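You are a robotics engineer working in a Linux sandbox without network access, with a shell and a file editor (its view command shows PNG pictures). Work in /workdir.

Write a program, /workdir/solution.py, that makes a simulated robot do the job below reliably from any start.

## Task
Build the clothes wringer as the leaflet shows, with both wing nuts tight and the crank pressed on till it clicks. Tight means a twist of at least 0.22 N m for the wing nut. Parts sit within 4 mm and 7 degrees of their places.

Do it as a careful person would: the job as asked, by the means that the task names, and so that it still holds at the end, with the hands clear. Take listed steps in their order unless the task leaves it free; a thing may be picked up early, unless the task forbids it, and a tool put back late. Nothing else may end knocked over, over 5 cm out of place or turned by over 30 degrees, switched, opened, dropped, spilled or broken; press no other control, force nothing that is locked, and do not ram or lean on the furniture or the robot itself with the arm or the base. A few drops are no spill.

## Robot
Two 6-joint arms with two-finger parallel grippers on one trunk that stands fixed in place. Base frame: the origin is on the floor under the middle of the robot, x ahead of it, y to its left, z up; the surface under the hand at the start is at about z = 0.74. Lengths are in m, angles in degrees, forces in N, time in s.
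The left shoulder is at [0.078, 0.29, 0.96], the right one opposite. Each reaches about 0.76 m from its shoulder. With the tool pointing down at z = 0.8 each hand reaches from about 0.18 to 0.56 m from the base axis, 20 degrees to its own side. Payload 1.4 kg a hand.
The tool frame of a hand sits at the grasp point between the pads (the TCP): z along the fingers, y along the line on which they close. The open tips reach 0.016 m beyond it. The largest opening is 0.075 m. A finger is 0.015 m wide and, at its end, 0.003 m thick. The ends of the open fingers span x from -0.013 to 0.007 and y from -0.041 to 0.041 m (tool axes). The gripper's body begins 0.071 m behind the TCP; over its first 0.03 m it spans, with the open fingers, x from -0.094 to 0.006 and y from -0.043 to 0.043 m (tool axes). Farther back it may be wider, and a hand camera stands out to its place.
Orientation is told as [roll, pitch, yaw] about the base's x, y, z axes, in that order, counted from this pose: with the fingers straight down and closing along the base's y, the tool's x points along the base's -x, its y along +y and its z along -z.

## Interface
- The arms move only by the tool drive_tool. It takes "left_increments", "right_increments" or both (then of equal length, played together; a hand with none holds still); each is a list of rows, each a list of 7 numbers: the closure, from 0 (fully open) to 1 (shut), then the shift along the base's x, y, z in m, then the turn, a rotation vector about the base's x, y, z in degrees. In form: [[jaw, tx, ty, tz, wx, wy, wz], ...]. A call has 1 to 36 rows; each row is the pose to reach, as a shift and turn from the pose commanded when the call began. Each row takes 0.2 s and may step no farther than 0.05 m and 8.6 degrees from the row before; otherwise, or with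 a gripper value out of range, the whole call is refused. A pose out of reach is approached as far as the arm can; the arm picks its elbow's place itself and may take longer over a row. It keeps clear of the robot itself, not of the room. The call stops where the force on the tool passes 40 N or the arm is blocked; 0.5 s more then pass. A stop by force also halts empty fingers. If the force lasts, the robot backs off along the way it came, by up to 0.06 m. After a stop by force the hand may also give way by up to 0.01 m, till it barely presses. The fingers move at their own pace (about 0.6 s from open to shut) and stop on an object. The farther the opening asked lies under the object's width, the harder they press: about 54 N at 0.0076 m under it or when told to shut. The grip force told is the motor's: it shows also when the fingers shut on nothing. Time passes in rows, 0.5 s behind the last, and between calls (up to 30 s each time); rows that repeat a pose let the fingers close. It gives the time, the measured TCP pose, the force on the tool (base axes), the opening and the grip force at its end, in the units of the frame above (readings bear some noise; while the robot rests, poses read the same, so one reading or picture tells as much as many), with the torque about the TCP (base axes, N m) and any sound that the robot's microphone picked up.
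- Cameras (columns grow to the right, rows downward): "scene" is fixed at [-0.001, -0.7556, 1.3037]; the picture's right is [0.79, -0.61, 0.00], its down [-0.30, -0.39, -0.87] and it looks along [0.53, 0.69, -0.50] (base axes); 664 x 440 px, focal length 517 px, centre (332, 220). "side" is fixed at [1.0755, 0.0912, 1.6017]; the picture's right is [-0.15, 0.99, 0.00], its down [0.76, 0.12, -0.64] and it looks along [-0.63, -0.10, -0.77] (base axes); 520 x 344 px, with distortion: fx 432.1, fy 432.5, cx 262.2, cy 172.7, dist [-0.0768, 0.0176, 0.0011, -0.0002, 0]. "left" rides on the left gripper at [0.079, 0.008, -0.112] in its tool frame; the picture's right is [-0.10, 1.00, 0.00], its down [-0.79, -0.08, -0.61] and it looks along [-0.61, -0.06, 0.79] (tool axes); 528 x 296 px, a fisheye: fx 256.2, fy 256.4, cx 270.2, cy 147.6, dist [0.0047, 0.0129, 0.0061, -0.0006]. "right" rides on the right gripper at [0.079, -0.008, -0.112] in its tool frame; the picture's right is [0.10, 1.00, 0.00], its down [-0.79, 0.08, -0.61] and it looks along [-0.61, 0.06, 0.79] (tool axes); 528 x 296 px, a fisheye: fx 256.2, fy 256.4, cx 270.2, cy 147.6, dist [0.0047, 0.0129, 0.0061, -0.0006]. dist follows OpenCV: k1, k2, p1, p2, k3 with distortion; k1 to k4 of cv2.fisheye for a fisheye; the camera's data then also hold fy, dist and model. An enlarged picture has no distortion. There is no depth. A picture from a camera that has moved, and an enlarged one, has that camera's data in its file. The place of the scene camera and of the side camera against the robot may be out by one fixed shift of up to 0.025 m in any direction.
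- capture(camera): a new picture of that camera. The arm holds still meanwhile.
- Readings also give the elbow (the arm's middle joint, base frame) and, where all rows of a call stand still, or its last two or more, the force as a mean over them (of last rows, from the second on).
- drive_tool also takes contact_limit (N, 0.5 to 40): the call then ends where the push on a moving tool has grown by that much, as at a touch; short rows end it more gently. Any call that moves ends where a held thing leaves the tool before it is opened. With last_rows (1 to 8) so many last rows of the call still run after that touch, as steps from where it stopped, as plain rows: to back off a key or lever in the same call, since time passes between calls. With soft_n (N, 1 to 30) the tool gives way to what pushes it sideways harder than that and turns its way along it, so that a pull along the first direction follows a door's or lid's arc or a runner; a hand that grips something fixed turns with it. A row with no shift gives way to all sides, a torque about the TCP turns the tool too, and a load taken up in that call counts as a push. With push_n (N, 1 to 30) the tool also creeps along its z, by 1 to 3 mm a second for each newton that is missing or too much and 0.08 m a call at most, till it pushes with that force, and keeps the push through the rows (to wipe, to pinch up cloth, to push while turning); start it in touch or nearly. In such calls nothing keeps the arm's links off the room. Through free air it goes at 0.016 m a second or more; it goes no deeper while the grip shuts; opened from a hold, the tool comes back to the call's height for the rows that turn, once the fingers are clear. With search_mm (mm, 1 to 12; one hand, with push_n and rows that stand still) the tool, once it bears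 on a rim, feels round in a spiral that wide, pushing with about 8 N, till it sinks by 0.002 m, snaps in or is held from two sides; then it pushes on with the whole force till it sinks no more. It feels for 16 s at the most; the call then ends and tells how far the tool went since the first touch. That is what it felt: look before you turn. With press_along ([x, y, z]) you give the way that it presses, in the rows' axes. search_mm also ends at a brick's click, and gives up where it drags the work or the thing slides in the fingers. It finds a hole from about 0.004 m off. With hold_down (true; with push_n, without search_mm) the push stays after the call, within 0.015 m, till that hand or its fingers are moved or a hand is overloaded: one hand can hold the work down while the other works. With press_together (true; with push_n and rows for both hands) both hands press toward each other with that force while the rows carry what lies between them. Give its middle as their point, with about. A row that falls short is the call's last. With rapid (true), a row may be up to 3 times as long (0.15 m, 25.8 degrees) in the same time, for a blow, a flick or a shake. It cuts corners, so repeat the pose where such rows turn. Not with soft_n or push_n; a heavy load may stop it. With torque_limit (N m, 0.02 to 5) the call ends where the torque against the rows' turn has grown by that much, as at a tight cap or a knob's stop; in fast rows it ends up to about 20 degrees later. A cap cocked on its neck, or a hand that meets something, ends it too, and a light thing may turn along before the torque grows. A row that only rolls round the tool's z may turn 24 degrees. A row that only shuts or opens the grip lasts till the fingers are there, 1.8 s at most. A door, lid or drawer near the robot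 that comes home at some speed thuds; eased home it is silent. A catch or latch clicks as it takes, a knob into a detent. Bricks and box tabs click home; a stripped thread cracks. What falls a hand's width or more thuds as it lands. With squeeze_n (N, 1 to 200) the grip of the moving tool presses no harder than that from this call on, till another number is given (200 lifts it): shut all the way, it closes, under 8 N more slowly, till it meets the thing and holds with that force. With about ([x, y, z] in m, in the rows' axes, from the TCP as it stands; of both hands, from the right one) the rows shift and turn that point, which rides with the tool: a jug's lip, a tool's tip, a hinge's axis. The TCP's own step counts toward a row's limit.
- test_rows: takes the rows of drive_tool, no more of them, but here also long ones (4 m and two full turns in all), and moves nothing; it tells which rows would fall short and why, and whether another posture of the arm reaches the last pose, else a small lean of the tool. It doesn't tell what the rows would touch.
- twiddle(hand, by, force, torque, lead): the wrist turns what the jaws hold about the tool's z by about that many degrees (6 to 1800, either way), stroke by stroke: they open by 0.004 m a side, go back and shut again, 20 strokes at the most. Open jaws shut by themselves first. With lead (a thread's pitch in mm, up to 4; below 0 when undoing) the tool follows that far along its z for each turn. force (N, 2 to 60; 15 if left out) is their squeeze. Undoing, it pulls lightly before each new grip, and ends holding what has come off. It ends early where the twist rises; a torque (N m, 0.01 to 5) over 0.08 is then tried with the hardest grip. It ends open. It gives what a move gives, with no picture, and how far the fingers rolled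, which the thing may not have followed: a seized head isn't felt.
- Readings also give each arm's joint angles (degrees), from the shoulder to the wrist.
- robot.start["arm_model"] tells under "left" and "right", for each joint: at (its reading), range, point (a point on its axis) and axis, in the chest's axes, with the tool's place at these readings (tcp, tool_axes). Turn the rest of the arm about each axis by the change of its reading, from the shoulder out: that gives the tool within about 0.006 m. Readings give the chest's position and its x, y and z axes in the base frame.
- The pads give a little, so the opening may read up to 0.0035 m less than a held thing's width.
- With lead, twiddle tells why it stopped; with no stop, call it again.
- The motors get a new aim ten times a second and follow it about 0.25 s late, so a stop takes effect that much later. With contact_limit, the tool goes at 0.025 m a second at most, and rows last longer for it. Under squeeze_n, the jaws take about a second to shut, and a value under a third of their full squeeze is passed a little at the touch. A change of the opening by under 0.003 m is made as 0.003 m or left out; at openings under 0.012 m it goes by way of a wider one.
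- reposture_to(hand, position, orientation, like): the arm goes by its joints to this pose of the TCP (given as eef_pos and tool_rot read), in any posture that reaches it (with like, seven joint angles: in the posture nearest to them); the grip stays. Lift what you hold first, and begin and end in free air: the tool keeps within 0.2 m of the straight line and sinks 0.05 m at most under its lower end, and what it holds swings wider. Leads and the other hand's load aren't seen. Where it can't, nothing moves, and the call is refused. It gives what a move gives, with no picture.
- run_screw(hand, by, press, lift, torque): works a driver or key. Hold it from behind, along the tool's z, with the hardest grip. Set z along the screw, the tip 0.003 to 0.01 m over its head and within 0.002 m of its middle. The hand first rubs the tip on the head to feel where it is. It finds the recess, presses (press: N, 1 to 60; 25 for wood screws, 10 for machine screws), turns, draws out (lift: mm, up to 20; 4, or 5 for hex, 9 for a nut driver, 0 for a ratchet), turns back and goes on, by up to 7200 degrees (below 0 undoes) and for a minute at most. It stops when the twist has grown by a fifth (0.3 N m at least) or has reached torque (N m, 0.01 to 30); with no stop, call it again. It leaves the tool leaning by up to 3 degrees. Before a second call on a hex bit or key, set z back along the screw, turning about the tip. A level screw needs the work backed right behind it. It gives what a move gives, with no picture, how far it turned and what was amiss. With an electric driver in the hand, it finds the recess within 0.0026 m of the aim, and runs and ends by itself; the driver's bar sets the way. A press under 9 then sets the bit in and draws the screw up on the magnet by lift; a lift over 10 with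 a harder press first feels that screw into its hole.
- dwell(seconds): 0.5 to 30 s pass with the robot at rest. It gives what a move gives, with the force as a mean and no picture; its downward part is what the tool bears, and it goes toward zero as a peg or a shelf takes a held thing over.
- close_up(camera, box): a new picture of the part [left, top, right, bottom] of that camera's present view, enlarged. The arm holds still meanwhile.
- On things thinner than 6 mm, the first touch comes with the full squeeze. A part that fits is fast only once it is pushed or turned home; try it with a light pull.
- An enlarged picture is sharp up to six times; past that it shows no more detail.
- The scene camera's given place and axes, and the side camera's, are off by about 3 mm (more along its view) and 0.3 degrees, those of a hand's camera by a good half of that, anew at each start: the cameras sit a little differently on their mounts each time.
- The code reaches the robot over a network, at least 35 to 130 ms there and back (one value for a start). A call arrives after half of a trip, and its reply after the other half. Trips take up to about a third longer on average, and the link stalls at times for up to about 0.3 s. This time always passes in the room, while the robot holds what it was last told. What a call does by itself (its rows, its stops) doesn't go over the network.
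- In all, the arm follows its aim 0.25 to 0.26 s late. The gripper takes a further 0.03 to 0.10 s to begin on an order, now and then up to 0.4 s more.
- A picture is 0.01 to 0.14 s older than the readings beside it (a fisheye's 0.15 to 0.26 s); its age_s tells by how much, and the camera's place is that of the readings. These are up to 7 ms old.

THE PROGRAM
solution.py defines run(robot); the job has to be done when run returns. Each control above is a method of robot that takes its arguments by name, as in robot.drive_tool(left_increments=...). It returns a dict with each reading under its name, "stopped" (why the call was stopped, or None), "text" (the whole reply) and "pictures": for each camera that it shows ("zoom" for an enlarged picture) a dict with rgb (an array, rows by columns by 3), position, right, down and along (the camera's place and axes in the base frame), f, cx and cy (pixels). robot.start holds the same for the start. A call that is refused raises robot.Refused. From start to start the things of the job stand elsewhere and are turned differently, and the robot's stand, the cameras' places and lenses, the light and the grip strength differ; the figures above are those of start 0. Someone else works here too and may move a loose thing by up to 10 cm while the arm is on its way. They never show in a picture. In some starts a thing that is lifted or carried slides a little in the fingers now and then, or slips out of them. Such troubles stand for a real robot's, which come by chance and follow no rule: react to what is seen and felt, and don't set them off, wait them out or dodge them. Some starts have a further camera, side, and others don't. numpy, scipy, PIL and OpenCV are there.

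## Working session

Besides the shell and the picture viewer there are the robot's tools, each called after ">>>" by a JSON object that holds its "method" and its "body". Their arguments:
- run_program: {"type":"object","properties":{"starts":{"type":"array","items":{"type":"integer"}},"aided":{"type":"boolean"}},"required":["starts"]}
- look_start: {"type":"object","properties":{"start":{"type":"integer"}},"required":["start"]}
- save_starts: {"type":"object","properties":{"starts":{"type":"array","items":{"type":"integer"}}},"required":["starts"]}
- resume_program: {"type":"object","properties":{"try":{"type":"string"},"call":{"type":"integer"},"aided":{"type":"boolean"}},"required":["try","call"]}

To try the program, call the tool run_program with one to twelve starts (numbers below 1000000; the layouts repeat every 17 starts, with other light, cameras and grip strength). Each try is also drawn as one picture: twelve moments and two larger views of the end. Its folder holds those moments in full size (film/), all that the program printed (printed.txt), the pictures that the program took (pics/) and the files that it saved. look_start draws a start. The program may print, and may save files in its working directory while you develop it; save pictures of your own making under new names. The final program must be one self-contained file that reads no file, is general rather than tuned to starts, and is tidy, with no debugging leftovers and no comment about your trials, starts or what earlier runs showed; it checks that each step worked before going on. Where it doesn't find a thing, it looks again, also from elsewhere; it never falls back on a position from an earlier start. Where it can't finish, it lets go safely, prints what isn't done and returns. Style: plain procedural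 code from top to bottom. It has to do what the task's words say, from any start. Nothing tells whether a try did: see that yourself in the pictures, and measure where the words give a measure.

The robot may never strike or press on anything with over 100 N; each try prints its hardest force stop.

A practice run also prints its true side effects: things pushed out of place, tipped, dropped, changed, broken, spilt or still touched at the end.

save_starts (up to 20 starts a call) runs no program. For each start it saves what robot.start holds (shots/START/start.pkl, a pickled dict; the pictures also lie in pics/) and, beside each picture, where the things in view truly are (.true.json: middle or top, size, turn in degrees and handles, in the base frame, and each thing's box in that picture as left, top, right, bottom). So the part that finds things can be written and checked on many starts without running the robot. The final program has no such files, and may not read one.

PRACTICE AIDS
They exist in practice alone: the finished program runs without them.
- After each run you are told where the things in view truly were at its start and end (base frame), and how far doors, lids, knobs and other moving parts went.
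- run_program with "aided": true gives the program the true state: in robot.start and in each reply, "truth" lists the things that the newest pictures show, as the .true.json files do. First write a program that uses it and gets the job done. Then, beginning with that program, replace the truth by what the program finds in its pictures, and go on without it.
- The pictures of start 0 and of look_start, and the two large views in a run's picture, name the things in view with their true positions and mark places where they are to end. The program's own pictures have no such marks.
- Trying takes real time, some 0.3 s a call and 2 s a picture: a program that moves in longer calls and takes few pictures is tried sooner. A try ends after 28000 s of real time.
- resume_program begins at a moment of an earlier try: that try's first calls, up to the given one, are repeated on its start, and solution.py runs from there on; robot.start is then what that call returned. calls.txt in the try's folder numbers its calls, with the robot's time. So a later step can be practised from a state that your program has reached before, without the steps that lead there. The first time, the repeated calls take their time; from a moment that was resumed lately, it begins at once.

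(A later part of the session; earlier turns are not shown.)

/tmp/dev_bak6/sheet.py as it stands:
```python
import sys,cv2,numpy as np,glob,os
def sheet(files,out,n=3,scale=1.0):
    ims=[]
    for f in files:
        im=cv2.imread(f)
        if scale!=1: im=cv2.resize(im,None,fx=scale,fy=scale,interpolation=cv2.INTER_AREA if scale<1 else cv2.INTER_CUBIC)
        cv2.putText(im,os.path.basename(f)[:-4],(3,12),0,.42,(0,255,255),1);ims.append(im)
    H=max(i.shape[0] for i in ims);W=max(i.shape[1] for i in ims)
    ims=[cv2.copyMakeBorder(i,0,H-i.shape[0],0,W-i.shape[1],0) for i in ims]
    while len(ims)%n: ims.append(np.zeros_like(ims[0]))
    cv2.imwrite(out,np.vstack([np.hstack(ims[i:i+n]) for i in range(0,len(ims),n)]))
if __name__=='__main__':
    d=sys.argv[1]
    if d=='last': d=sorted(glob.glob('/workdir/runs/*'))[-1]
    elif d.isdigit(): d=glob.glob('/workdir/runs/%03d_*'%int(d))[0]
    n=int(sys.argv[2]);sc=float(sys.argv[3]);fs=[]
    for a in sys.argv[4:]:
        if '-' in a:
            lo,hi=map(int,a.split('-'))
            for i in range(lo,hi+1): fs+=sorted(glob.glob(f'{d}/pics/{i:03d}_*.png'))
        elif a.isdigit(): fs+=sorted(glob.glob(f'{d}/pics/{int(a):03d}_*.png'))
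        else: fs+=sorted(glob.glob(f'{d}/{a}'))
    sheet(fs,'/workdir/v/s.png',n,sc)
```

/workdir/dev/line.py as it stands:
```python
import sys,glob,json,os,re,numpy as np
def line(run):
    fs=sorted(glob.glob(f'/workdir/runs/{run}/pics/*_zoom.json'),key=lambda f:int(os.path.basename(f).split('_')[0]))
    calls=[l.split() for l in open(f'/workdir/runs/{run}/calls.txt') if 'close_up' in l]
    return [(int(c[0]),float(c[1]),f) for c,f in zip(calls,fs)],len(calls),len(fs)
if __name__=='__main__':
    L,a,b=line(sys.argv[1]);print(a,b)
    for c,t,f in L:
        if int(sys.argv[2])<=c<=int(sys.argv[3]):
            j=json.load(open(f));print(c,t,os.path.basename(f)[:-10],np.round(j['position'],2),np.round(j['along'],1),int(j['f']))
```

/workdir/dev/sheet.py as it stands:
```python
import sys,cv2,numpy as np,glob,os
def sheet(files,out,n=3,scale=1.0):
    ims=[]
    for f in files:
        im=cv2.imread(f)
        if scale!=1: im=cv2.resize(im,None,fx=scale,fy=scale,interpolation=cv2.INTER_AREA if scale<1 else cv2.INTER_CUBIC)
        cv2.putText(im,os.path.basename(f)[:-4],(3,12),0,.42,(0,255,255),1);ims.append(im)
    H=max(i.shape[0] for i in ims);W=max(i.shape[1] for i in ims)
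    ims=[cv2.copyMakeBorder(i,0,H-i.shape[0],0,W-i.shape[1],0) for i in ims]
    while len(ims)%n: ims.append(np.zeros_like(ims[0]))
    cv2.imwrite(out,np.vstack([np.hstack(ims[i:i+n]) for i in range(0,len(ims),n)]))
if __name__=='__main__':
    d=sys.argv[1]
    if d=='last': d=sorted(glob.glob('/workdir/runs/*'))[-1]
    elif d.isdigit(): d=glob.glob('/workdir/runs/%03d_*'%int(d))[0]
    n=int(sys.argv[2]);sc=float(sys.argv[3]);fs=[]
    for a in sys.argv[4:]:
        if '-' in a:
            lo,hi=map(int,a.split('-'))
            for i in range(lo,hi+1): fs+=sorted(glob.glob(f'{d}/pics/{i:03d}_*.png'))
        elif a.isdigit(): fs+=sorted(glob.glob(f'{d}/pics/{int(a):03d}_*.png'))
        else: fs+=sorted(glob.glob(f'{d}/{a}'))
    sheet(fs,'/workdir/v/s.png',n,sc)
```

View /workdir/v/s.png

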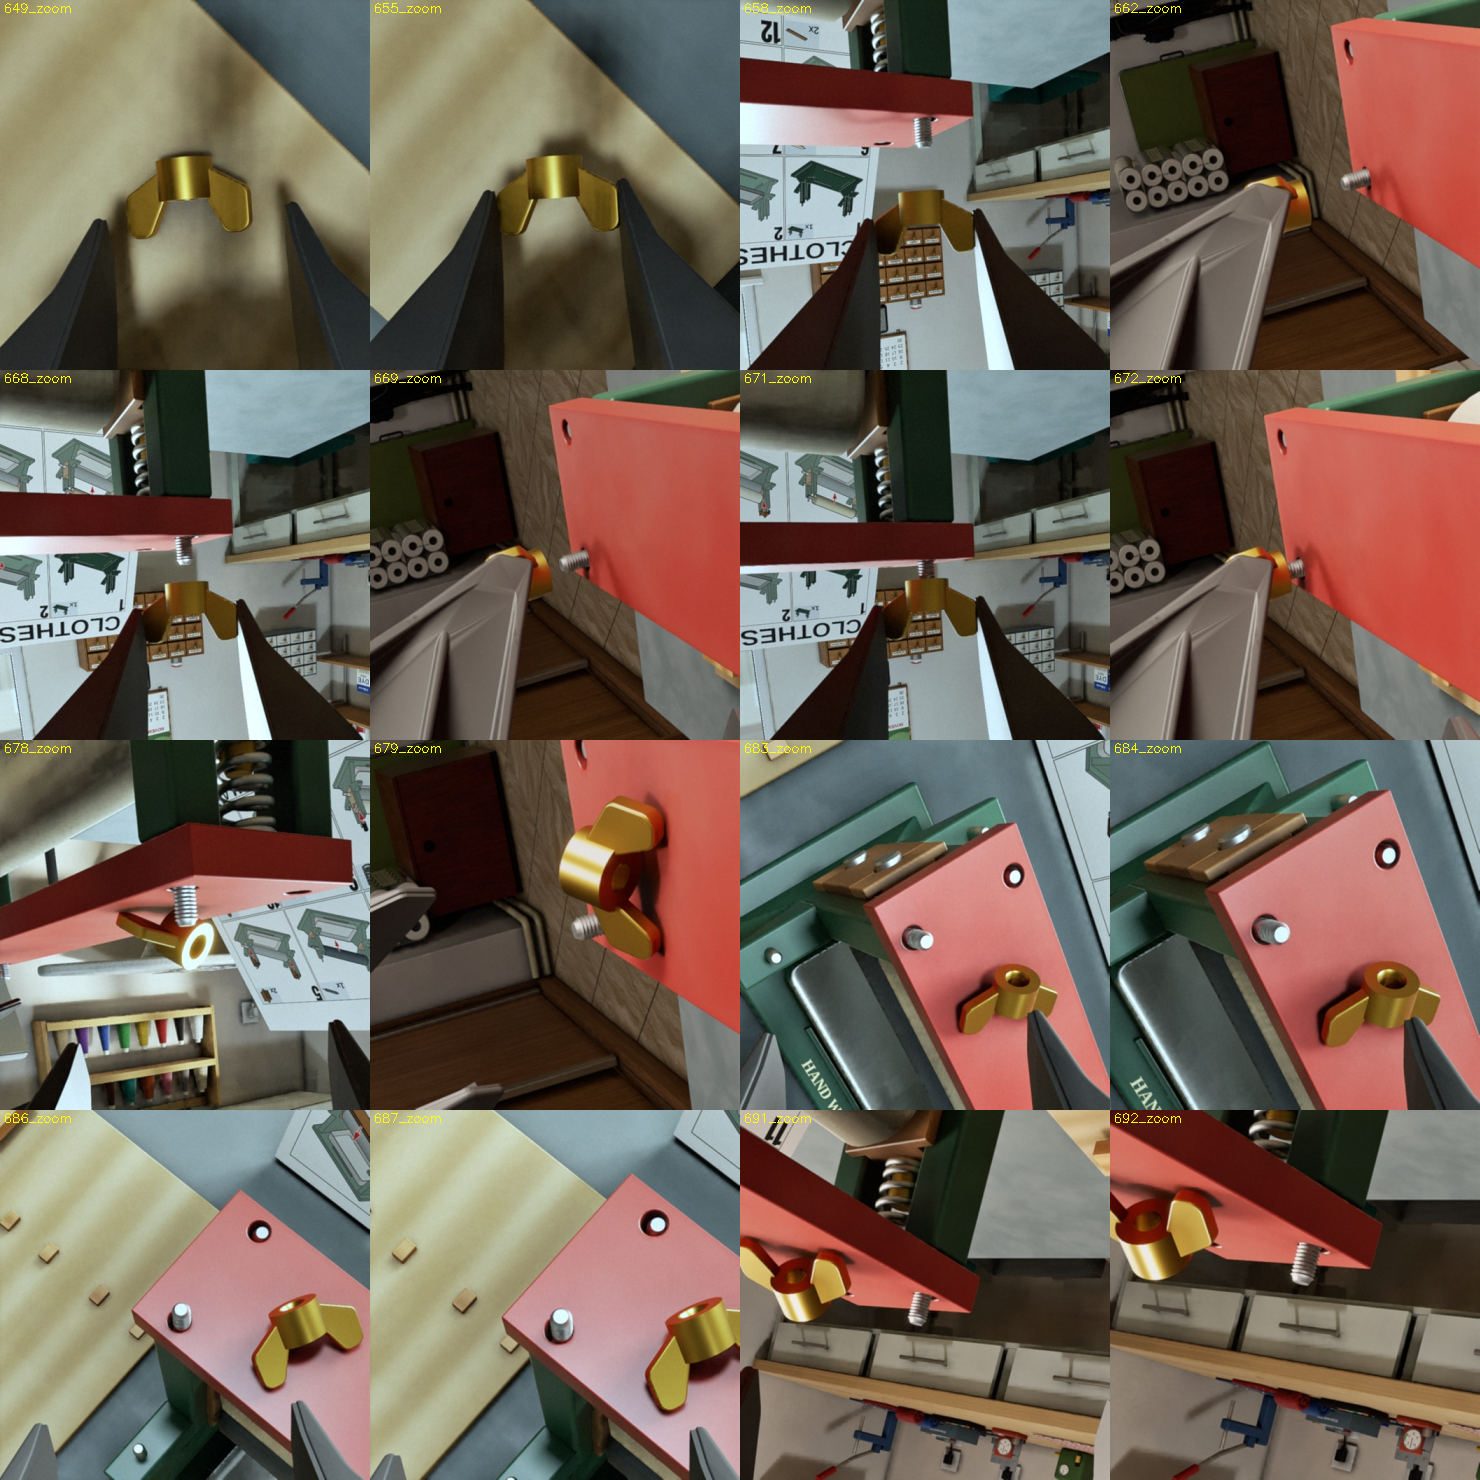

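```bash
cd /workdir; python3 dev/line.py 058_start130 880 1030 | awk '{printf "%s ",$0; if(NR%2==0) print ""}'; cat dev/x11.py; ls dev
```

```text
464 464 880 1553.9 939 [ 0.51 -0.33  0.91] [0.5 0.8 0.3] 772 
885 1564.5 944 [ 0.52 -0.33  0.91] [0.5 0.8 0.3] 773 890 1575.4 950 [ 0.51 -0.33  0.91] [0.5 0.8 0.3] 778 
895 1586.1 955 [ 0.51 -0.33  0.91] [0.5 0.8 0.3] 779 900 1597.3 960 [ 0.51 -0.33  0.91] [0.5 0.8 0.3] 772 
912 1610.3 972 [ 0.45 -0.22  0.91] [1.  0.1 0.2] 795 916 1618.5 976 [0.3  0.06 1.13] [ 0.6 -0.6 -0.5] 407 
920 1632.5 980 [ 0.31 -0.52  0.86] [ 1.   0.1 -0.3] 366 922 1634.5 982 [ 0.34 -0.52  0.83] [ 1.   0.1 -0.3] 366 
924 1636.6 984 [ 0.36 -0.52  0.8 ] [ 1.   0.1 -0.3] 366 928 1641.2 988 [ 0.36 -0.52  0.84] [ 1.   0.1 -0.3] 366 
940 1663.1 1001 [0.29 0.07 1.13] [ 0.8 -0.3 -0.4] 411 943 1669.1 1004 [0.19 0.07 1.16] [ 0.6 -0.2 -0.8] 429 
945 1672.4 1006 [0.16 0.17 1.1 ] [ 0.5 -0.7 -0.6] 425 947 1682.0 1008 [0.14 0.1  1.11] [ 0.4 -0.6 -0.7] 423 
949 1683.8 1010 [0.17 0.16 1.1 ] [ 0.4 -0.7 -0.6] 429 951 1693.4 1012 [0.18 0.28 1.15] [ 0.3 -0.4 -0.8] 429 
953 1697.0 1014 [0.09 0.28 1.1 ] [ 0.8 -0.2 -0.6] 423 956 1712.3 1017 [0.33 0.31 0.95] [ 0.9 -0.  -0.4] 366 
958 1714.3 1019 [0.34 0.32 0.91] [ 0.9 -0.  -0.4] 366 960 1716.5 1021 [0.35 0.32 0.88] [ 0.9 -0.  -0.4] 366 
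969 1729.7 1030 [0.29 0.06 1.12] [ 0.6 -0.7 -0.4] 409 971 1732.7 1032 [0.32 0.3  1.15] [ 0.5 -0.3 -0.8] 431 
973 1736.7 1034 [0.23 0.36 1.1 ] [ 0.8  0.  -0.6] 425 976 1752.0 1038 [0.38 0.34 0.96] [ 0.7 -0.1 -0.7] 366 
978 1754.2 1040 [0.38 0.34 0.93] [ 0.7 -0.1 -0.7] 366 980 1756.3 1042 [0.38 0.34 0.9 ] [ 0.7 -0.1 -0.7] 366 
988 1769.0 1050 [0.3  0.06 1.13] [ 0.6 -0.6 -0.4] 409 990 1772.0 1052 [0.32 0.3  1.15] [ 0.5 -0.3 -0.8] 423 
992 1776.0 1054 [0.22 0.36 1.1 ] [ 0.8  0.  -0.6] 429 994 1787.8 1056 [0.19 0.24 1.15] [ 0.4  0.3 -0.8] 425 
996 1791.3 1058 [0.1  0.29 1.1 ] [ 0.8  0.  -0.6] 423 999 1803.1 1061 [0.46 0.27 1.15] [ 0.4 -0.4 -0.8] 422 
1001 1805.8 1063 [0.4  0.37 1.1 ] [ 0.6 -0.5 -0.6] 425 1003 1815.5 1065 [0.22 0.46 1.15] [ 0.6  0.  -0.8] 429 
1005 1817.7 1067 [0.1  0.57 1.1 ] [ 0.8 -0.  -0.6] 425 1007 1828.9 1069 [0.47 0.49 1.16] [ 0.5 -0.2 -0.8] 425 
1009 1831.1 1071 [0.38 0.55 1.11] [ 0.8 -0.2 -0.6] 422 1011 1843.5 1074 [0.27 0.11 1.15] [ 0.  -0.6 -0.8] 429 
1013 1846.0 1076 [0.17 0.16 1.1 ] [ 0.4 -0.7 -0.6] 427 1015 1857.7 1078 [0.44 0.   1.16] [ 0.2 -0.3 -0.9] 427 
1017 1861.3 1080 [0.44 0.16 1.11] [ 0.4 -0.7 -0.6] 426 1022 1879.8 1085 [ 0.21 -0.36  1.16] [ 0.2  0.2 -1. ] 427 
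1024 1882.6 1087 [ 0.16 -0.46  1.1 ] [ 0.3  0.6 -0.7] 425 1026 1893.4 1089 [ 0.46 -0.26  1.15] [ 0.2  0.1 -1. ] 418 
1028 1896.7 1091 [ 0.38 -0.4   1.1 ] [ 0.6  0.4 -0.7] 423 1030 1906.5 1093 [ 0.19 -0.47  1.16] [ 0.4  0.  -0.9] 429 
def experiment(robot):
    take_readings(robot.start)
    _wrap('nudge', lambda t: log('NUDGE', inF(middle_of(t))), lambda r, t: log(' nudged', inF(middle_of(t))))
    seat = cell.seats[13]
    for _ in range(10):
        try:
            if held_things(): break
            advance(seat)
        except cell.mishaps as trouble:
            print(f'{seat.kind}: {trouble}'); seat.troubles += 1; recover(seat)
arm_err.py
arm_fit.py
armerr.pkl
build.py
cal_big.py
cal_board.py
cal_frame.py
cal_frame2.py
cal_pan.py
cal_small.py
cal_spring.py
cal_spring2.py
dims.py
dims2.py
dry.sh
e1.py
e2.py
e3.py
e4.py
e5.py
ex.py
fake.py
fake2.py
fing.py
fing2.py
fk.py
frameP.pkl
hook.py
hook2.py
ins.py
kin.py
kin_.py
lg.sh
line.py
ov.py
play.py
prune.py
se.py
sheet.py
sl.py
src_046
src_048
src_049
src_051
src_053
src_056
src_057
src_058
src_pre047
ss.py
st.py
stat.py
sub.py
sv.py
t1.py
t10.py
t11.py
t12.py
t13.py
t14.py
t15.py
t16.py
t17.py
t18.py
t19.py
t2.py
t20.py
t21.py
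t22.py
t23.py
t24.py
t25.py
t3.py
t4.py
t5.py
t6.py
t7.py
t8.py
t9.py
tools.py
tri.py
u1.py
u10.py
u2.py
u3.py
u4.py
u5.py
u6.py
u7.py
u8.py
u9.py
x1.py
x10.py
x11.py
x2.py
x3.py
x4.py
x5.py
x6.py
x7.py
x8.py
x9.py
```

```bash
cd /workdir; cat src/75_grips.py src/80_seats.py
```

```text
# ---------------------------------------------------------------- choosing grips
# A grip is the tool's pose in the part's frame. Grips and the postures that they ask for are given
# costs, which grow as reach, room or hold get scarce and are infinite where these are lacking.

PAD_SPOT, TIP_SPOT, FINGERTIPS = np.array([(-1, 0, 7), (1.5, 0, 11.5), (3, 0, 16)]) * MM
PAD = np.array([(x, 0, z) for z in np.arange(15, -10, -2) for x in np.arange(5.5, 0.9 * (z - 16), -2)]) * MM
SLACK = 3 * MM
STROKE = 80
NUT_TILTS = [shifted(turn(X, tilt), 5.4 * MM * Z) for tilt in (30, -30)]


def pinches(kind):
    """The ways to pinch a part, in mm: the closing axis, the width, the points between the pads and a cost."""
    spokes = [rot(Y, angle) @ X for angle in range(0, 180, 15)]
    if 'bearing' in kind:
        height = {'bottom bearing': 20, 'tall bearing': 45, 'pinned bearing': 18}[kind]
        levels = [level for level in (3, 8, 14, 22, 31, 37, 42) if level <= height] + [height - 2] * (height < 25)
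        return [(Y, 27, block((-11, -4, 4, 11), (0,), levels), 0), (X, 37.8, block((0,), (-11.6, 11.6), levels[::2]), 2)]
    if 'roller' in kind:
        return [(spoke, 44, block((0,), (-20, 0, 20), (0,)) + out * np.cross(spoke, Y), 0) for spoke in spokes for out in (-4, 4)]
    if kind == 'spring':
        return [(rot(X, 90) @ spoke, 16.6, block((0,), (0,), (4, 10, 20.6, 26.6)), 0) for spoke in spokes]
    if kind in PLANKS:
        width, thickness = (56, 12) if kind == 'bridge' else (46, 10)
        inward, middle = width / 2 - 13, (thickness / 2,)
        return [(X, width, block((0,), (-132, -120, -90, -60, -30, 0, 30, 60, 90, 120, 132), (thickness - 3,)), 0),
                (Z, thickness, block((-inward, inward), (-80, -40, 0, 40, 80), middle), 0),
                (Z, thickness, block((-17, -13, 13, 17), (-131, -125, 125, 131), middle), 0)]
    if kind == 'wing nut':
        return [(X, 35.5, block((0,), (0,), (10.5, 13, 16)), 1.5), (Y, 4, block((-13.5, 13.5), (0,), (15, 18)), 0),
                (Y, 15.6, block((0,), (0,), (6, 9)), 0.5), (Z, 11, block((-1, 1), (-5.5, 5.5), (5.5,)), 0)]
    if kind == 'crank':
        return ([(spoke, 21.2, block((0,), (-28, -40), (-54.5,)), spoke[0] ** 2) for spoke in spokes]
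                + [(spoke, 21.4, block((0,), (4, 9), (0,)), 0) for spoke in spokes[::2]]
                + [(Y, 5.7, block((0,), (-2.8,), (-22, -30)), 0), (X, 21, block((0,), (-2.8,), (-18, -30)), 0)])
    return [(X, 0.8, block((-49.6, 49.6), (-60, -40, -20, 0, 20, 40, 60), (13, 16)), 0)]


@cache
def grips_of(kind):
    """All grips on a kind of part, with their widths and costs.

    For the hand's camera to make a part out, the fingers shouldn't hide a nut, nor should a plank lie right before the lens.
    """
    model, eye = MODELS[kind], cell.arms[0].mount[:3, 3] * (1, 0, 1)
    solid = make_model([corners / MM for corners in model.pieces], 1.2 if kind == 'wing nut' else 9)
    rows = []
    for axis, width, points, cost in pinches(kind):
        first = unit(np.cross(axis, Y if abs(axis[1]) < 0.5 and kind != 'spring' else Z))
        rotations = [rot(axis, angle) @ np.column_stack([np.cross(side * axis, first), side * axis, first])
                     for side in (1, -1) for angle in range(0, 360, 10)]
        spots = [PAD_SPOT] + (kind in ('wing nut', 'spring')) * [TIP_SPOT]
        poses = np.array([pose(point * MM - rotation @ spot, rotation) for spot in spots for point in points for rotation in rotations])
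        touch = np.minimum(*(distances(solid, apply(poses, PAD + side * (width / 2 - 0.4) * MM * Y), MM) < 0.3 * MM
                             for side in (1, -1)))
        area = 4 * touch.sum(1) + 1e-9
        middle = apply(inverse(poses), model.centre[None])[:, 0] - 4 * touch @ PAD / area[:, None]
        costs = cost + 50 / area + (np.linalg.norm(middle, axis=1) / (0.02 if 'roller' in kind else 0.08)) ** 2
        if kind == 'wing nut':
            points = apply(inverse(poses), model.points[::20]).reshape(-1, 3)
            unseen = screened(gripper(width * MM)[:2], eye, points).reshape(len(poses), -1)
            costs += 12 * (unseen.mean(1) - 0.3).clip(0)
        if kind in PLANKS:
            costs += 5 * (distances(model, apply(poses, [eye])[:, 0], 0.03) < 0.025)
        free = clearance(gripper(width * MM + 2 * SLACK), poses, [(solid, np.eye(4))], SLACK) > SLACK - MM
        free &= clearance(gripper(width * MM + 3 * MM)[:2], poses, [(solid, np.eye(4))], SLACK) > 1.3 * MM
        rows += [(place, width * MM, cost) for place, cost, good in zip(poses, costs, free & (area > 25)) if good]
    return SimpleNamespace(**dict(zip(('poses', 'widths', 'costs'), map(np.array, zip(*rows)))))


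def some_of(grips, index):
    return SimpleNamespace(poses=grips.poses[index], widths=grips.widths[index], costs=grips.costs[index])


def grip_on(thing):
    """The present grip on a held part, as a set of one."""
    return SimpleNamespace(poses=inverse(thing.pose)[None], widths=np.array([thing.width]), costs=np.zeros(1))


def symmetries(kind):
    """The motions that leave a part the same as far as its use goes."""
    if kind in ('crank', 'grey roller'):
        ends = [np.eye(4)]
    else:
        ends = [np.eye(4), turn(X if kind == 'spring' else Z, 180)]
    if 'roller' in kind or kind == 'spring':
        spins = [turn(Z if kind == 'spring' else Y, angle) for angle in range(0, 360, 15)]
    elif kind == 'wing nut':
        spins = [turn(Z, angle) for angle in range(0, 180, 10)]
    else:
        spins = [np.eye(4), turn(X, 180)] if kind == 'tall bearing' else [np.eye(4)]
    middle = pose(MODELS[kind].centre * Z * (kind != 'crank'))
    return np.array([middle @ end @ spin @ inverse(middle) for end in ends for spin in spins])


def reach_costs(arm, tools, motions=()):
    """What it costs the arm to reach the tool poses, and these after each of the motions."""
    room = np.min([leeway(postures_for(arm, motion @ tools)) for motion in [np.eye(4), *motions]], axis=0)
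    return np.where(room > 2, 8 / (room.clip(2) + 1), np.inf)


def room_costs(tools, widths, obstacles, floor):
    """What the gripper's nearness to the obstacles and the floor costs, with its jaws a little wider than the widths."""
    _, some, back = np.unique(np.column_stack([np.round(tools.reshape(-1, 16), 4) + 0.0, widths]), axis=0,
                              return_index=True, return_inverse=True)
    tools, widths, room = tools[some], widths[some], np.zeros(len(some))
    for width in np.unique(widths):
        index = np.flatnonzero(widths == width)
        parts = gripper(width + 2 * SLACK)
        room[index] = np.minimum(2 * (height_of(parts[:2], tools[index]) - floor) + MM,
                                 (height_of(parts[2:], tools[index]) - cell.table - BOARD) / 2)
        for movers, share, least in ((parts[:2], 1, 0), (parts[2:], 0.5, 4 * MM), (gripper(width)[:2], 1, 0)):
            index = index[room[index] > 0]
            room[index] = np.minimum(room[index], share * (clearance(movers, tools[index], obstacles, 8 * MM / share + least) - least))
    return np.where(room > 0, 6 * MM / (room.clip(0) + MM), np.inf)[back.ravel()]


def costs_at(arm, grips, places, obstacles, floor, motions=(), extra=0.0):
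    """The costs of the grips (rows) on a part at each of the places (columns).

    Without motions to make there, the hand comes along its own axis and leaves upward. Poses that were tried in vain cost more.
    """
    tools = (places[None] @ grips.poses[:, None]).reshape(-1, 4, 4)
    costs = reach_costs(arm, tools, motions or (pose(-0.045 * tools[:, :3, 2]), pose(0.04 * Z)))
    costs += (extra + np.zeros((len(grips.poses), len(places)))).ravel()
    index = np.flatnonzero(costs < np.inf)
    costs[index] += room_costs(tools[index], np.repeat(grips.widths, len(places))[index], obstacles, floor)
    index = np.flatnonzero(costs < costs.min(initial=np.inf) + 12)
    links = link_poses(arm, postures_for(arm, tools[index]))
    room = np.minimum(clearance([(WRIST, np.eye(4))], links[4], obstacles), room_over_stand(links) - MM)
    costs[index] += np.interp(room, (0, 2 * MM, 0.012), (1e6, 3, 0))
    costs[costs > 1e3] = np.inf
    for tried in arm.tried:
        costs[index] += 2 * (np.linalg.norm((tools[index] - tried)[:, :3] * (1, 1, 1, 15), axis=(1, 2)) < 0.6)
    return costs.reshape(len(grips.poses), len(places))


def obstacles_for(thing):
    return bodies_of(other for other in cell.things if other is not thing and other.holder not in cell.arms) + cell.fixtures


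def floor_under(model, place):
    return np.clip(apply(place, model.corners)[:, 2].min(), cell.table, cell.table + BOARD)


def pick_costs(arm, thing, grips):
    """The robot's platform shouldn't hide the part from the hand's camera.

    A nut that rests on one wing would flip over if it were squeezed by its wings' ends.
    """
    place = place_of(thing)
    flips = (thing.kind == 'wing nut' and abs(place[2, 0]) > 0.18) & (grips.widths > 0.03)
    eyes = apply(place @ grips.poses, [arm.mount[:3, 3] - 0.03 * Z])[:, 0]
    costs = np.where(flips, np.inf, grips.costs) + 5 * hidden(STAND, apply(place, thing.model.centre) - 0.015 * X, eyes)
    return costs + costs_at(arm, grips, place[None], obstacles_for(thing), floor_under(thing.model, place))[:, 0]


def seat_costs(arm, thing, grips, seat):
    """For each grip, the least cost of bringing the part to its seat, its pose there and the height at which to let go.

    A nut's cost is the highest along its first stroke.
    """
    options = [(seat.place @ lean @ symmetry, cost, height) for lean, cost, height in seat.releases for symmetry in symmetries(thing.kind)]
    goals, extras, heights = map(np.array, zip(*options))
    costs = np.full((len(grips.poses), len(options)), np.inf)
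    way = cell.frame.pose[:3, :3] @ seat.way
    for height in np.unique(heights):
        columns = np.flatnonzero(heights == height)
        rows = np.flatnonzero(costs.min(1) > extras[columns].min() + 2)
        costs[np.ix_(rows, columns)] = costs_at(
            arm, some_of(grips, rows), shifted(cell.frame.pose @ goals[columns], -height * way), obstacles_for(thing),
            cell.table, [pose(-way * (seat.mouth + 0.015 - height))], extras[columns])
    if thing.kind == 'wing nut':
        costs = np.max([np.roll(costs, angle // 10, axis=1) for angle in range(0, STROKE + 1, 10)], axis=0)
    return costs.min(1), goals[costs.argmin(1)], heights[costs.argmin(1)]


def likely(costs, count):
    """The indices of up to so many of the cheaper entries, varied but with the very cheapest."""
    order = np.argsort(costs)
    order = order[costs[order] < min(costs.min() + 3, 1e3)]
    return order[np.unique((np.linspace(0, 1, count) ** 1.5 * (len(order) - 1)).astype(int))] if len(order) else order


def stages(thing):
    """The poses in which a small part can be set down with most room: on the parts board, a nut also where large parts lay."""
    grid = block((-33, -15, 5, 30), range(-135, 140, 15), (0,)) * MM
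    spots = [apply(other.home, y * Y) for other in held_by(cell.frame) for y in (-0.06, 0.06)
             if thing.kind == 'wing nut' and other.kind in ('drip pan', 'cream roller')]
    count = 4 + len(spots)
    spots += [spot for other in cell.things if other.kind == 'parts board' for spot in apply(other.pose, grid)]
    if thing.kind not in SMALL_PARTS or not spots:
        return np.zeros((0, 4, 4))
    spots, places = np.array(spots) * (1, 1, 0) + (cell.table + 0.018) * Z, []
    room = np.min([distances(model, apply(inverse(place), spots), 0.05) for model, place in parts_known(but=thing)], axis=0)
    for _ in range(count):
        spot = spots[room.argmax()]
        places += [resting(thing.kind, rest, spot, cell.table + BOARD) for rest in turned([UPRIGHT], 0, 360, 30) if room.max() > 0.028]
        room[np.linalg.norm(spots - spot, axis=1) < 0.08] = 0
    return np.array(places).reshape(-1, 4, 4)


def near_limit():
    """How near to the robot a part may be handled: no nearer than the parts are laid out, for there the table ends."""
    return cell.frame.pose[0, 3] - 0.24


def meeting_places(thing):
    """The poses in free air in which a part can go from one hand to the other."""
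    rolls = range(0, 360, 45) if thing.kind == 'crank' or thing.kind in SMALL_PARTS else (0, 45, -45)
    places = np.array([pose(point, rotation) @ pose(-thing.model.centre)
                       for point in block(max(0.3, near_limit()) + np.array([0, 0.08]), (-0.1, 0, 0.1), (cell.table + 0.15, cell.table + 0.27))
                       for rotation in turned([rot(Y, roll) for roll in rolls], 0, 360, 30)])
    return places[clearance([(thing.model, np.eye(4))], places, obstacles_for(thing), 0.04) > 0.035]


def onward_costs(thing, seat):
    """For each arm, what each grip on the part costs from when it is taken until the part is in its seat.

    An arm that can't reach the seat of a large part may still hold the part while the other takes a better grip.
    """
    grips = grips_of(thing.kind)
    onward = {arm.name: grips.costs + seat_costs(arm, thing, grips, seat)[0] for arm in cell.arms}
    for arm in cell.arms:
        if thing.kind in LARGE_PARTS and onward[arm.name].min() == np.inf:
            index = likely(grips.costs, 40)
            onward[arm.name][index] = grips.costs[index] + ways_by_hand(arm, thing, some_of(grips, index), onward)[0]
    return onward


def ways_by_stage(arm, thing, grips, onward):
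    """For each grip, the least cost of setting the part down and taking it anew, and where to do so.

    A nut may be let go tilted, for it falls onto its foot.
    """
    places, obstacles, floor = stages(thing), obstacles_for(thing), cell.table + BOARD
    after = np.full(len(places), np.inf)
    for taker in cell.arms if len(places) else ():
        index = likely(onward[taker.name], 150)
        costs = costs_at(taker, some_of(grips_of(thing.kind), index), places, obstacles, floor)
        after = np.vstack([after, costs + onward[taker.name][index, None]]).min(0)
    if not (after < np.inf).any():
        return np.full(len(grips.poses), np.inf), None
    if thing.kind == 'wing nut':
        places = np.vstack([places] + [places @ tilt for tilt in NUT_TILTS])
        after = np.r_[after, after + 1, after + 1]
    costs = costs_at(arm, grips, places, obstacles, floor, extra=after + 2.5)
    return costs.min(1), places[costs.argmin(1)]


def ways_by_hand(arm, thing, grips, onward):
    """For each grip, the least cost of passing the part to the other hand, where to do so and that hand's grip."""
    taker, places, obstacles = other_arm(arm), meeting_places(thing), obstacles_for(thing)
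    index = likely(onward[taker.name], 60)
    if not len(index):
        return np.full(len(grips.poses), np.inf), None, None
    takes = some_of(grips_of(thing.kind), index)
    given = costs_at(arm, grips, places, obstacles, cell.table + 0.02, extra=5 * (places[:, 2, 3] - cell.table))
    taken = costs_at(taker, takes, places, obstacles, cell.table + 0.02) + onward[taker.name][index, None]
    costs, choices = [], []
    for grip, width, give in zip(grips.poses, grips.widths, given):
        giver = [(model, grip @ pose(-back * Z) @ offset) for model, offset in gripper(width + 0.012) for back in (0, 0.035)]
        room = np.min([clearance(gripper(takes.widths.max() + 0.016), takes.poses @ pose(-back * Z), giver, 0.03)
                       for back in (0, 0.025, 0.05)], axis=0)
        total = give + taken + np.where(room > 5 * MM, 0.03 / room.clip(MM), np.inf)[:, None]
        for _ in range(8):
            j, k = np.unravel_index(total.argmin(), total.shape)
            if total[j, k] == np.inf or arms_pass(arm, places[k] @ grip, places[k] @ takes.poses[j]):
                break
            total[np.linalg.norm(takes.poses[:, :3, :3] - takes.poses[j, :3, :3], axis=(1, 2)) < 0.5, k] = np.inf
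        else:
            total[j, k] = np.inf
        costs.append(total[j, k] + (1 if thing.kind in LARGE_PARTS else 5))
        choices.append((j, k))
    return np.array(costs), places[[k for _, k in choices]], [some_of(takes, [j]) for j, _ in choices]


def arms_pass(arm, tool, other_tool):
    """Whether the wrists and forearms stay clear while the other hand comes along its axis to its pose."""
    ours = arm_bodies(arm, tool, 0.03)
    for back in (0, 0.05):
        theirs = arm_bodies(other_arm(arm), other_tool @ pose(-back * Z), 0.03)
        if min(clearance(a[4:], np.eye(4)[None], b, 0.03)[0] for a, b in ((ours, theirs), (theirs, ours))) < 0.023:
            return False
    return True


def choose_pick(things, seat):
    """The arm, the part and the grip with which the seat is filled at the least cost."""
    options = []
    for thing in things:
        grips, onward = grips_of(thing.kind), onward_costs(thing, seat)
        for arm in cell.arms:
            picks = pick_costs(arm, thing, grips)
            total = picks + onward[arm.name] - grips.costs
            index = likely(picks, 150)
            if len(index) and total.min() > picks.min() + 6:
                total[index] = np.minimum(total[index], picks[index] + ways_by_stage(arm, thing, some_of(grips, index), onward)[0])
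            index = likely(picks, 30)
            if len(index) and total.min() > picks.min() + (5 if thing.kind in LARGE_PARTS else 14):
                total[index] = np.minimum(total[index], picks[index] + ways_by_hand(arm, thing, some_of(grips, index), onward)[0])
            total = np.minimum(total, picks + 100)
            options.append((total.min(), thing, arm, total.argmin()))
    cost, thing, arm, index = min(options, key=lambda option: option[0])
    if cost == np.inf:
        if thing.model.size < 0.1 and times_lost(thing.kind, middle_of(thing)):
            nudge(thing)
        lose(thing, 'is out of reach where it seems to lie')
    return arm, thing, some_of(grips, [index])


# ---------------------------------------------------------------- where the parts belong, in the frame's axes

def make_seat(kind, point, mouth, heights, cost=0.0, way=-Z, sites=((0, 0, 0),), aim=(1.2, 0.5)):
    """A part's place, given in mm. Coming along the way, the part meets its guides at the mouth's distance from there.

    It may be let go at the heights, each mm of which has a cost; a release is (lean, cost, height). The sites are the points of the part that
    have to be brought within the aim, across and along the rollers.
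    """
    releases = [(np.eye(4), cost * height, height * MM) for height in heights]
    place = pose(np.array(point) * MM)
    return SimpleNamespace(kind=kind, place=place, goal=place.copy(), mouth=mouth * MM, way=way, releases=releases, aside=np.zeros(3),
                           sites=np.array(sites) * MM, aim=np.array(aim) * MM, part=None, done=False, troubles=0, eyes=[])


def pan_seat():
    seat = make_seat('drip pan', (0, 0, 12.5), 5, (1,), sites=((-50, 95, 0), (-50, -95, 0), (50, 0, 0)), aim=(1.8, 1.8))
    seat.releases += [(about(pose(-0.05 * X), turn(Y, -lean)), lean / 10, MM) for lean in (10, 20, 30)]
    return seat


def board_seat(x):
    seat = make_seat('feed board', (x, 0, 97), 14.5, (1, 4, 7, 9), 0.2, sites=((0, 126, 0), (0, -126, 0)), aim=(1, 1))
    seat.releases += [(turn(Y, side * lean), cost, height * MM) for side in (1, -1)
                      for lean, height, cost in ((6, 4, 2.5), (6, 7, 3.5), (6, 9, 5), (12, 7, 7.5), (12, 9, 10))]
    return seat


def leaflet_seats():
    """The seats in the order of the leaflet's steps."""
    ends = (126, -126)
    holes = [(0, y, 0) for y in ends]
    return [
        pan_seat(),
        *(make_seat('bottom bearing', (0, y, 70), 115, range(17, 100, 10), 0.05) for y in ends),
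        make_seat('grey roller', (0, 0, 89.2), 108, (1,), sites=holes, aim=(3, 1.5)),
        *(make_seat('tall bearing', (0, y, 90), 95, range(1, 72, 10), 0.05) for y in ends),
        make_seat('cream roller', (0, 0, 134.2), 63, (1,), sites=holes, aim=(3, 1.5)),
        *(make_seat('pinned bearing', (0, y, 135), 50, (12, 18, 24, 30, 36), 0.05) for y in ends),
        *(make_seat('spring', (0, y, 153), 14, (2, 5, 8, 10), 0.2, aim=(1, 1)) for y in ends),
        make_seat('bridge', (0, 0, 185), 21, (1, 5, 9), 0.2, sites=((-20.7, 126, 0), (20.7, -126, 0)), aim=(0.7, 0.7)),
        *(make_seat('wing nut', (-20.7 * np.sign(y), y, 198), 8, (3.5,), aim=(0.7, 0.7)) for y in ends),
        board_seat(56.5),
        board_seat(-56.5),
        make_seat('crank', (0, -168, 89.2), 23, (6,), way=Y, sites=((0, 18, 0),), aim=(0.8, 0.8)),
    ]
```

```bash
cd /workdir; python3 dev/sheet.py runs/058_start130 4 0.7 984 988 1001 1006 1012 1014 1017 1021 1032 1034 1038 1042 1052 1054 1056 1058; sed -n 925,990p runs/058_start130/calls.txt | awk '{printf "%s %s %s; ",$1,$2,$4}'
```

```text
925 1637.8 drive_tool; 926 1639.3 drive_tool; 927 1641.1 drive_tool; 928 1641.2 close_up; 929 1648.6 drive_tool; 930 1649.6 drive_tool; 931 1650.4 drive_tool; 932 1652.2 drive_tool; 933 1653.2 drive_tool; 934 1654.2 drive_tool; 935 1655.0 drive_tool; 936 1656.7 drive_tool; 937 1657.8 drive_tool; 938 1659.5 drive_tool; 939 1663.0 drive_tool; 940 1663.1 close_up; 941 1667.1 drive_tool; 942 1669.0 drive_tool; 943 1669.1 close_up; 944 1672.3 drive_tool; 945 1672.4 close_up; 946 1682.0 drive_tool; 947 1682.0 close_up; 948 1683.7 drive_tool; 949 1683.8 close_up; 950 1693.3 drive_tool; 951 1693.4 close_up; 952 1696.9 drive_tool; 953 1697.0 close_up; 954 1709.5 drive_tool; 955 1712.3 drive_tool; 956 1712.3 close_up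; 957 1714.2 drive_tool; 958 1714.3 close_up; 959 1716.4 drive_tool; 960 1716.5 close_up; 961 1717.8 drive_tool; 962 1718.8 drive_tool; 963 1721.0 drive_tool; 964 1722.0 drive_tool; 965 1723.5 drive_tool; 966 1724.5 drive_tool; 967 1726.1 drive_tool; 968 1729.7 drive_tool; 969 1729.7 close_up; 970 1732.6 drive_tool; 971 1732.7 close_up; 972 1736.6 drive_tool; 973 1736.7 close_up; 974 1749.7 drive_tool; 975 1751.9 drive_tool; 976 1752.0 close_up; 977 1754.1 drive_tool; 978 1754.2 close_up; 979 1756.2 drive_tool; 980 1756.3 close_up; 981 1757.8 drive_tool; 982 1759.0 drive_tool; 983 1760.6 drive_tool; 984 1762.2 drive_tool; 985 1763.2 drive_tool; 986 1764.2 drive_tool; 987 1768.9 drive_tool; 988 1769.0 close_up; 989 1771.9 drive_tool; 990 1772.0 close_up; 
```

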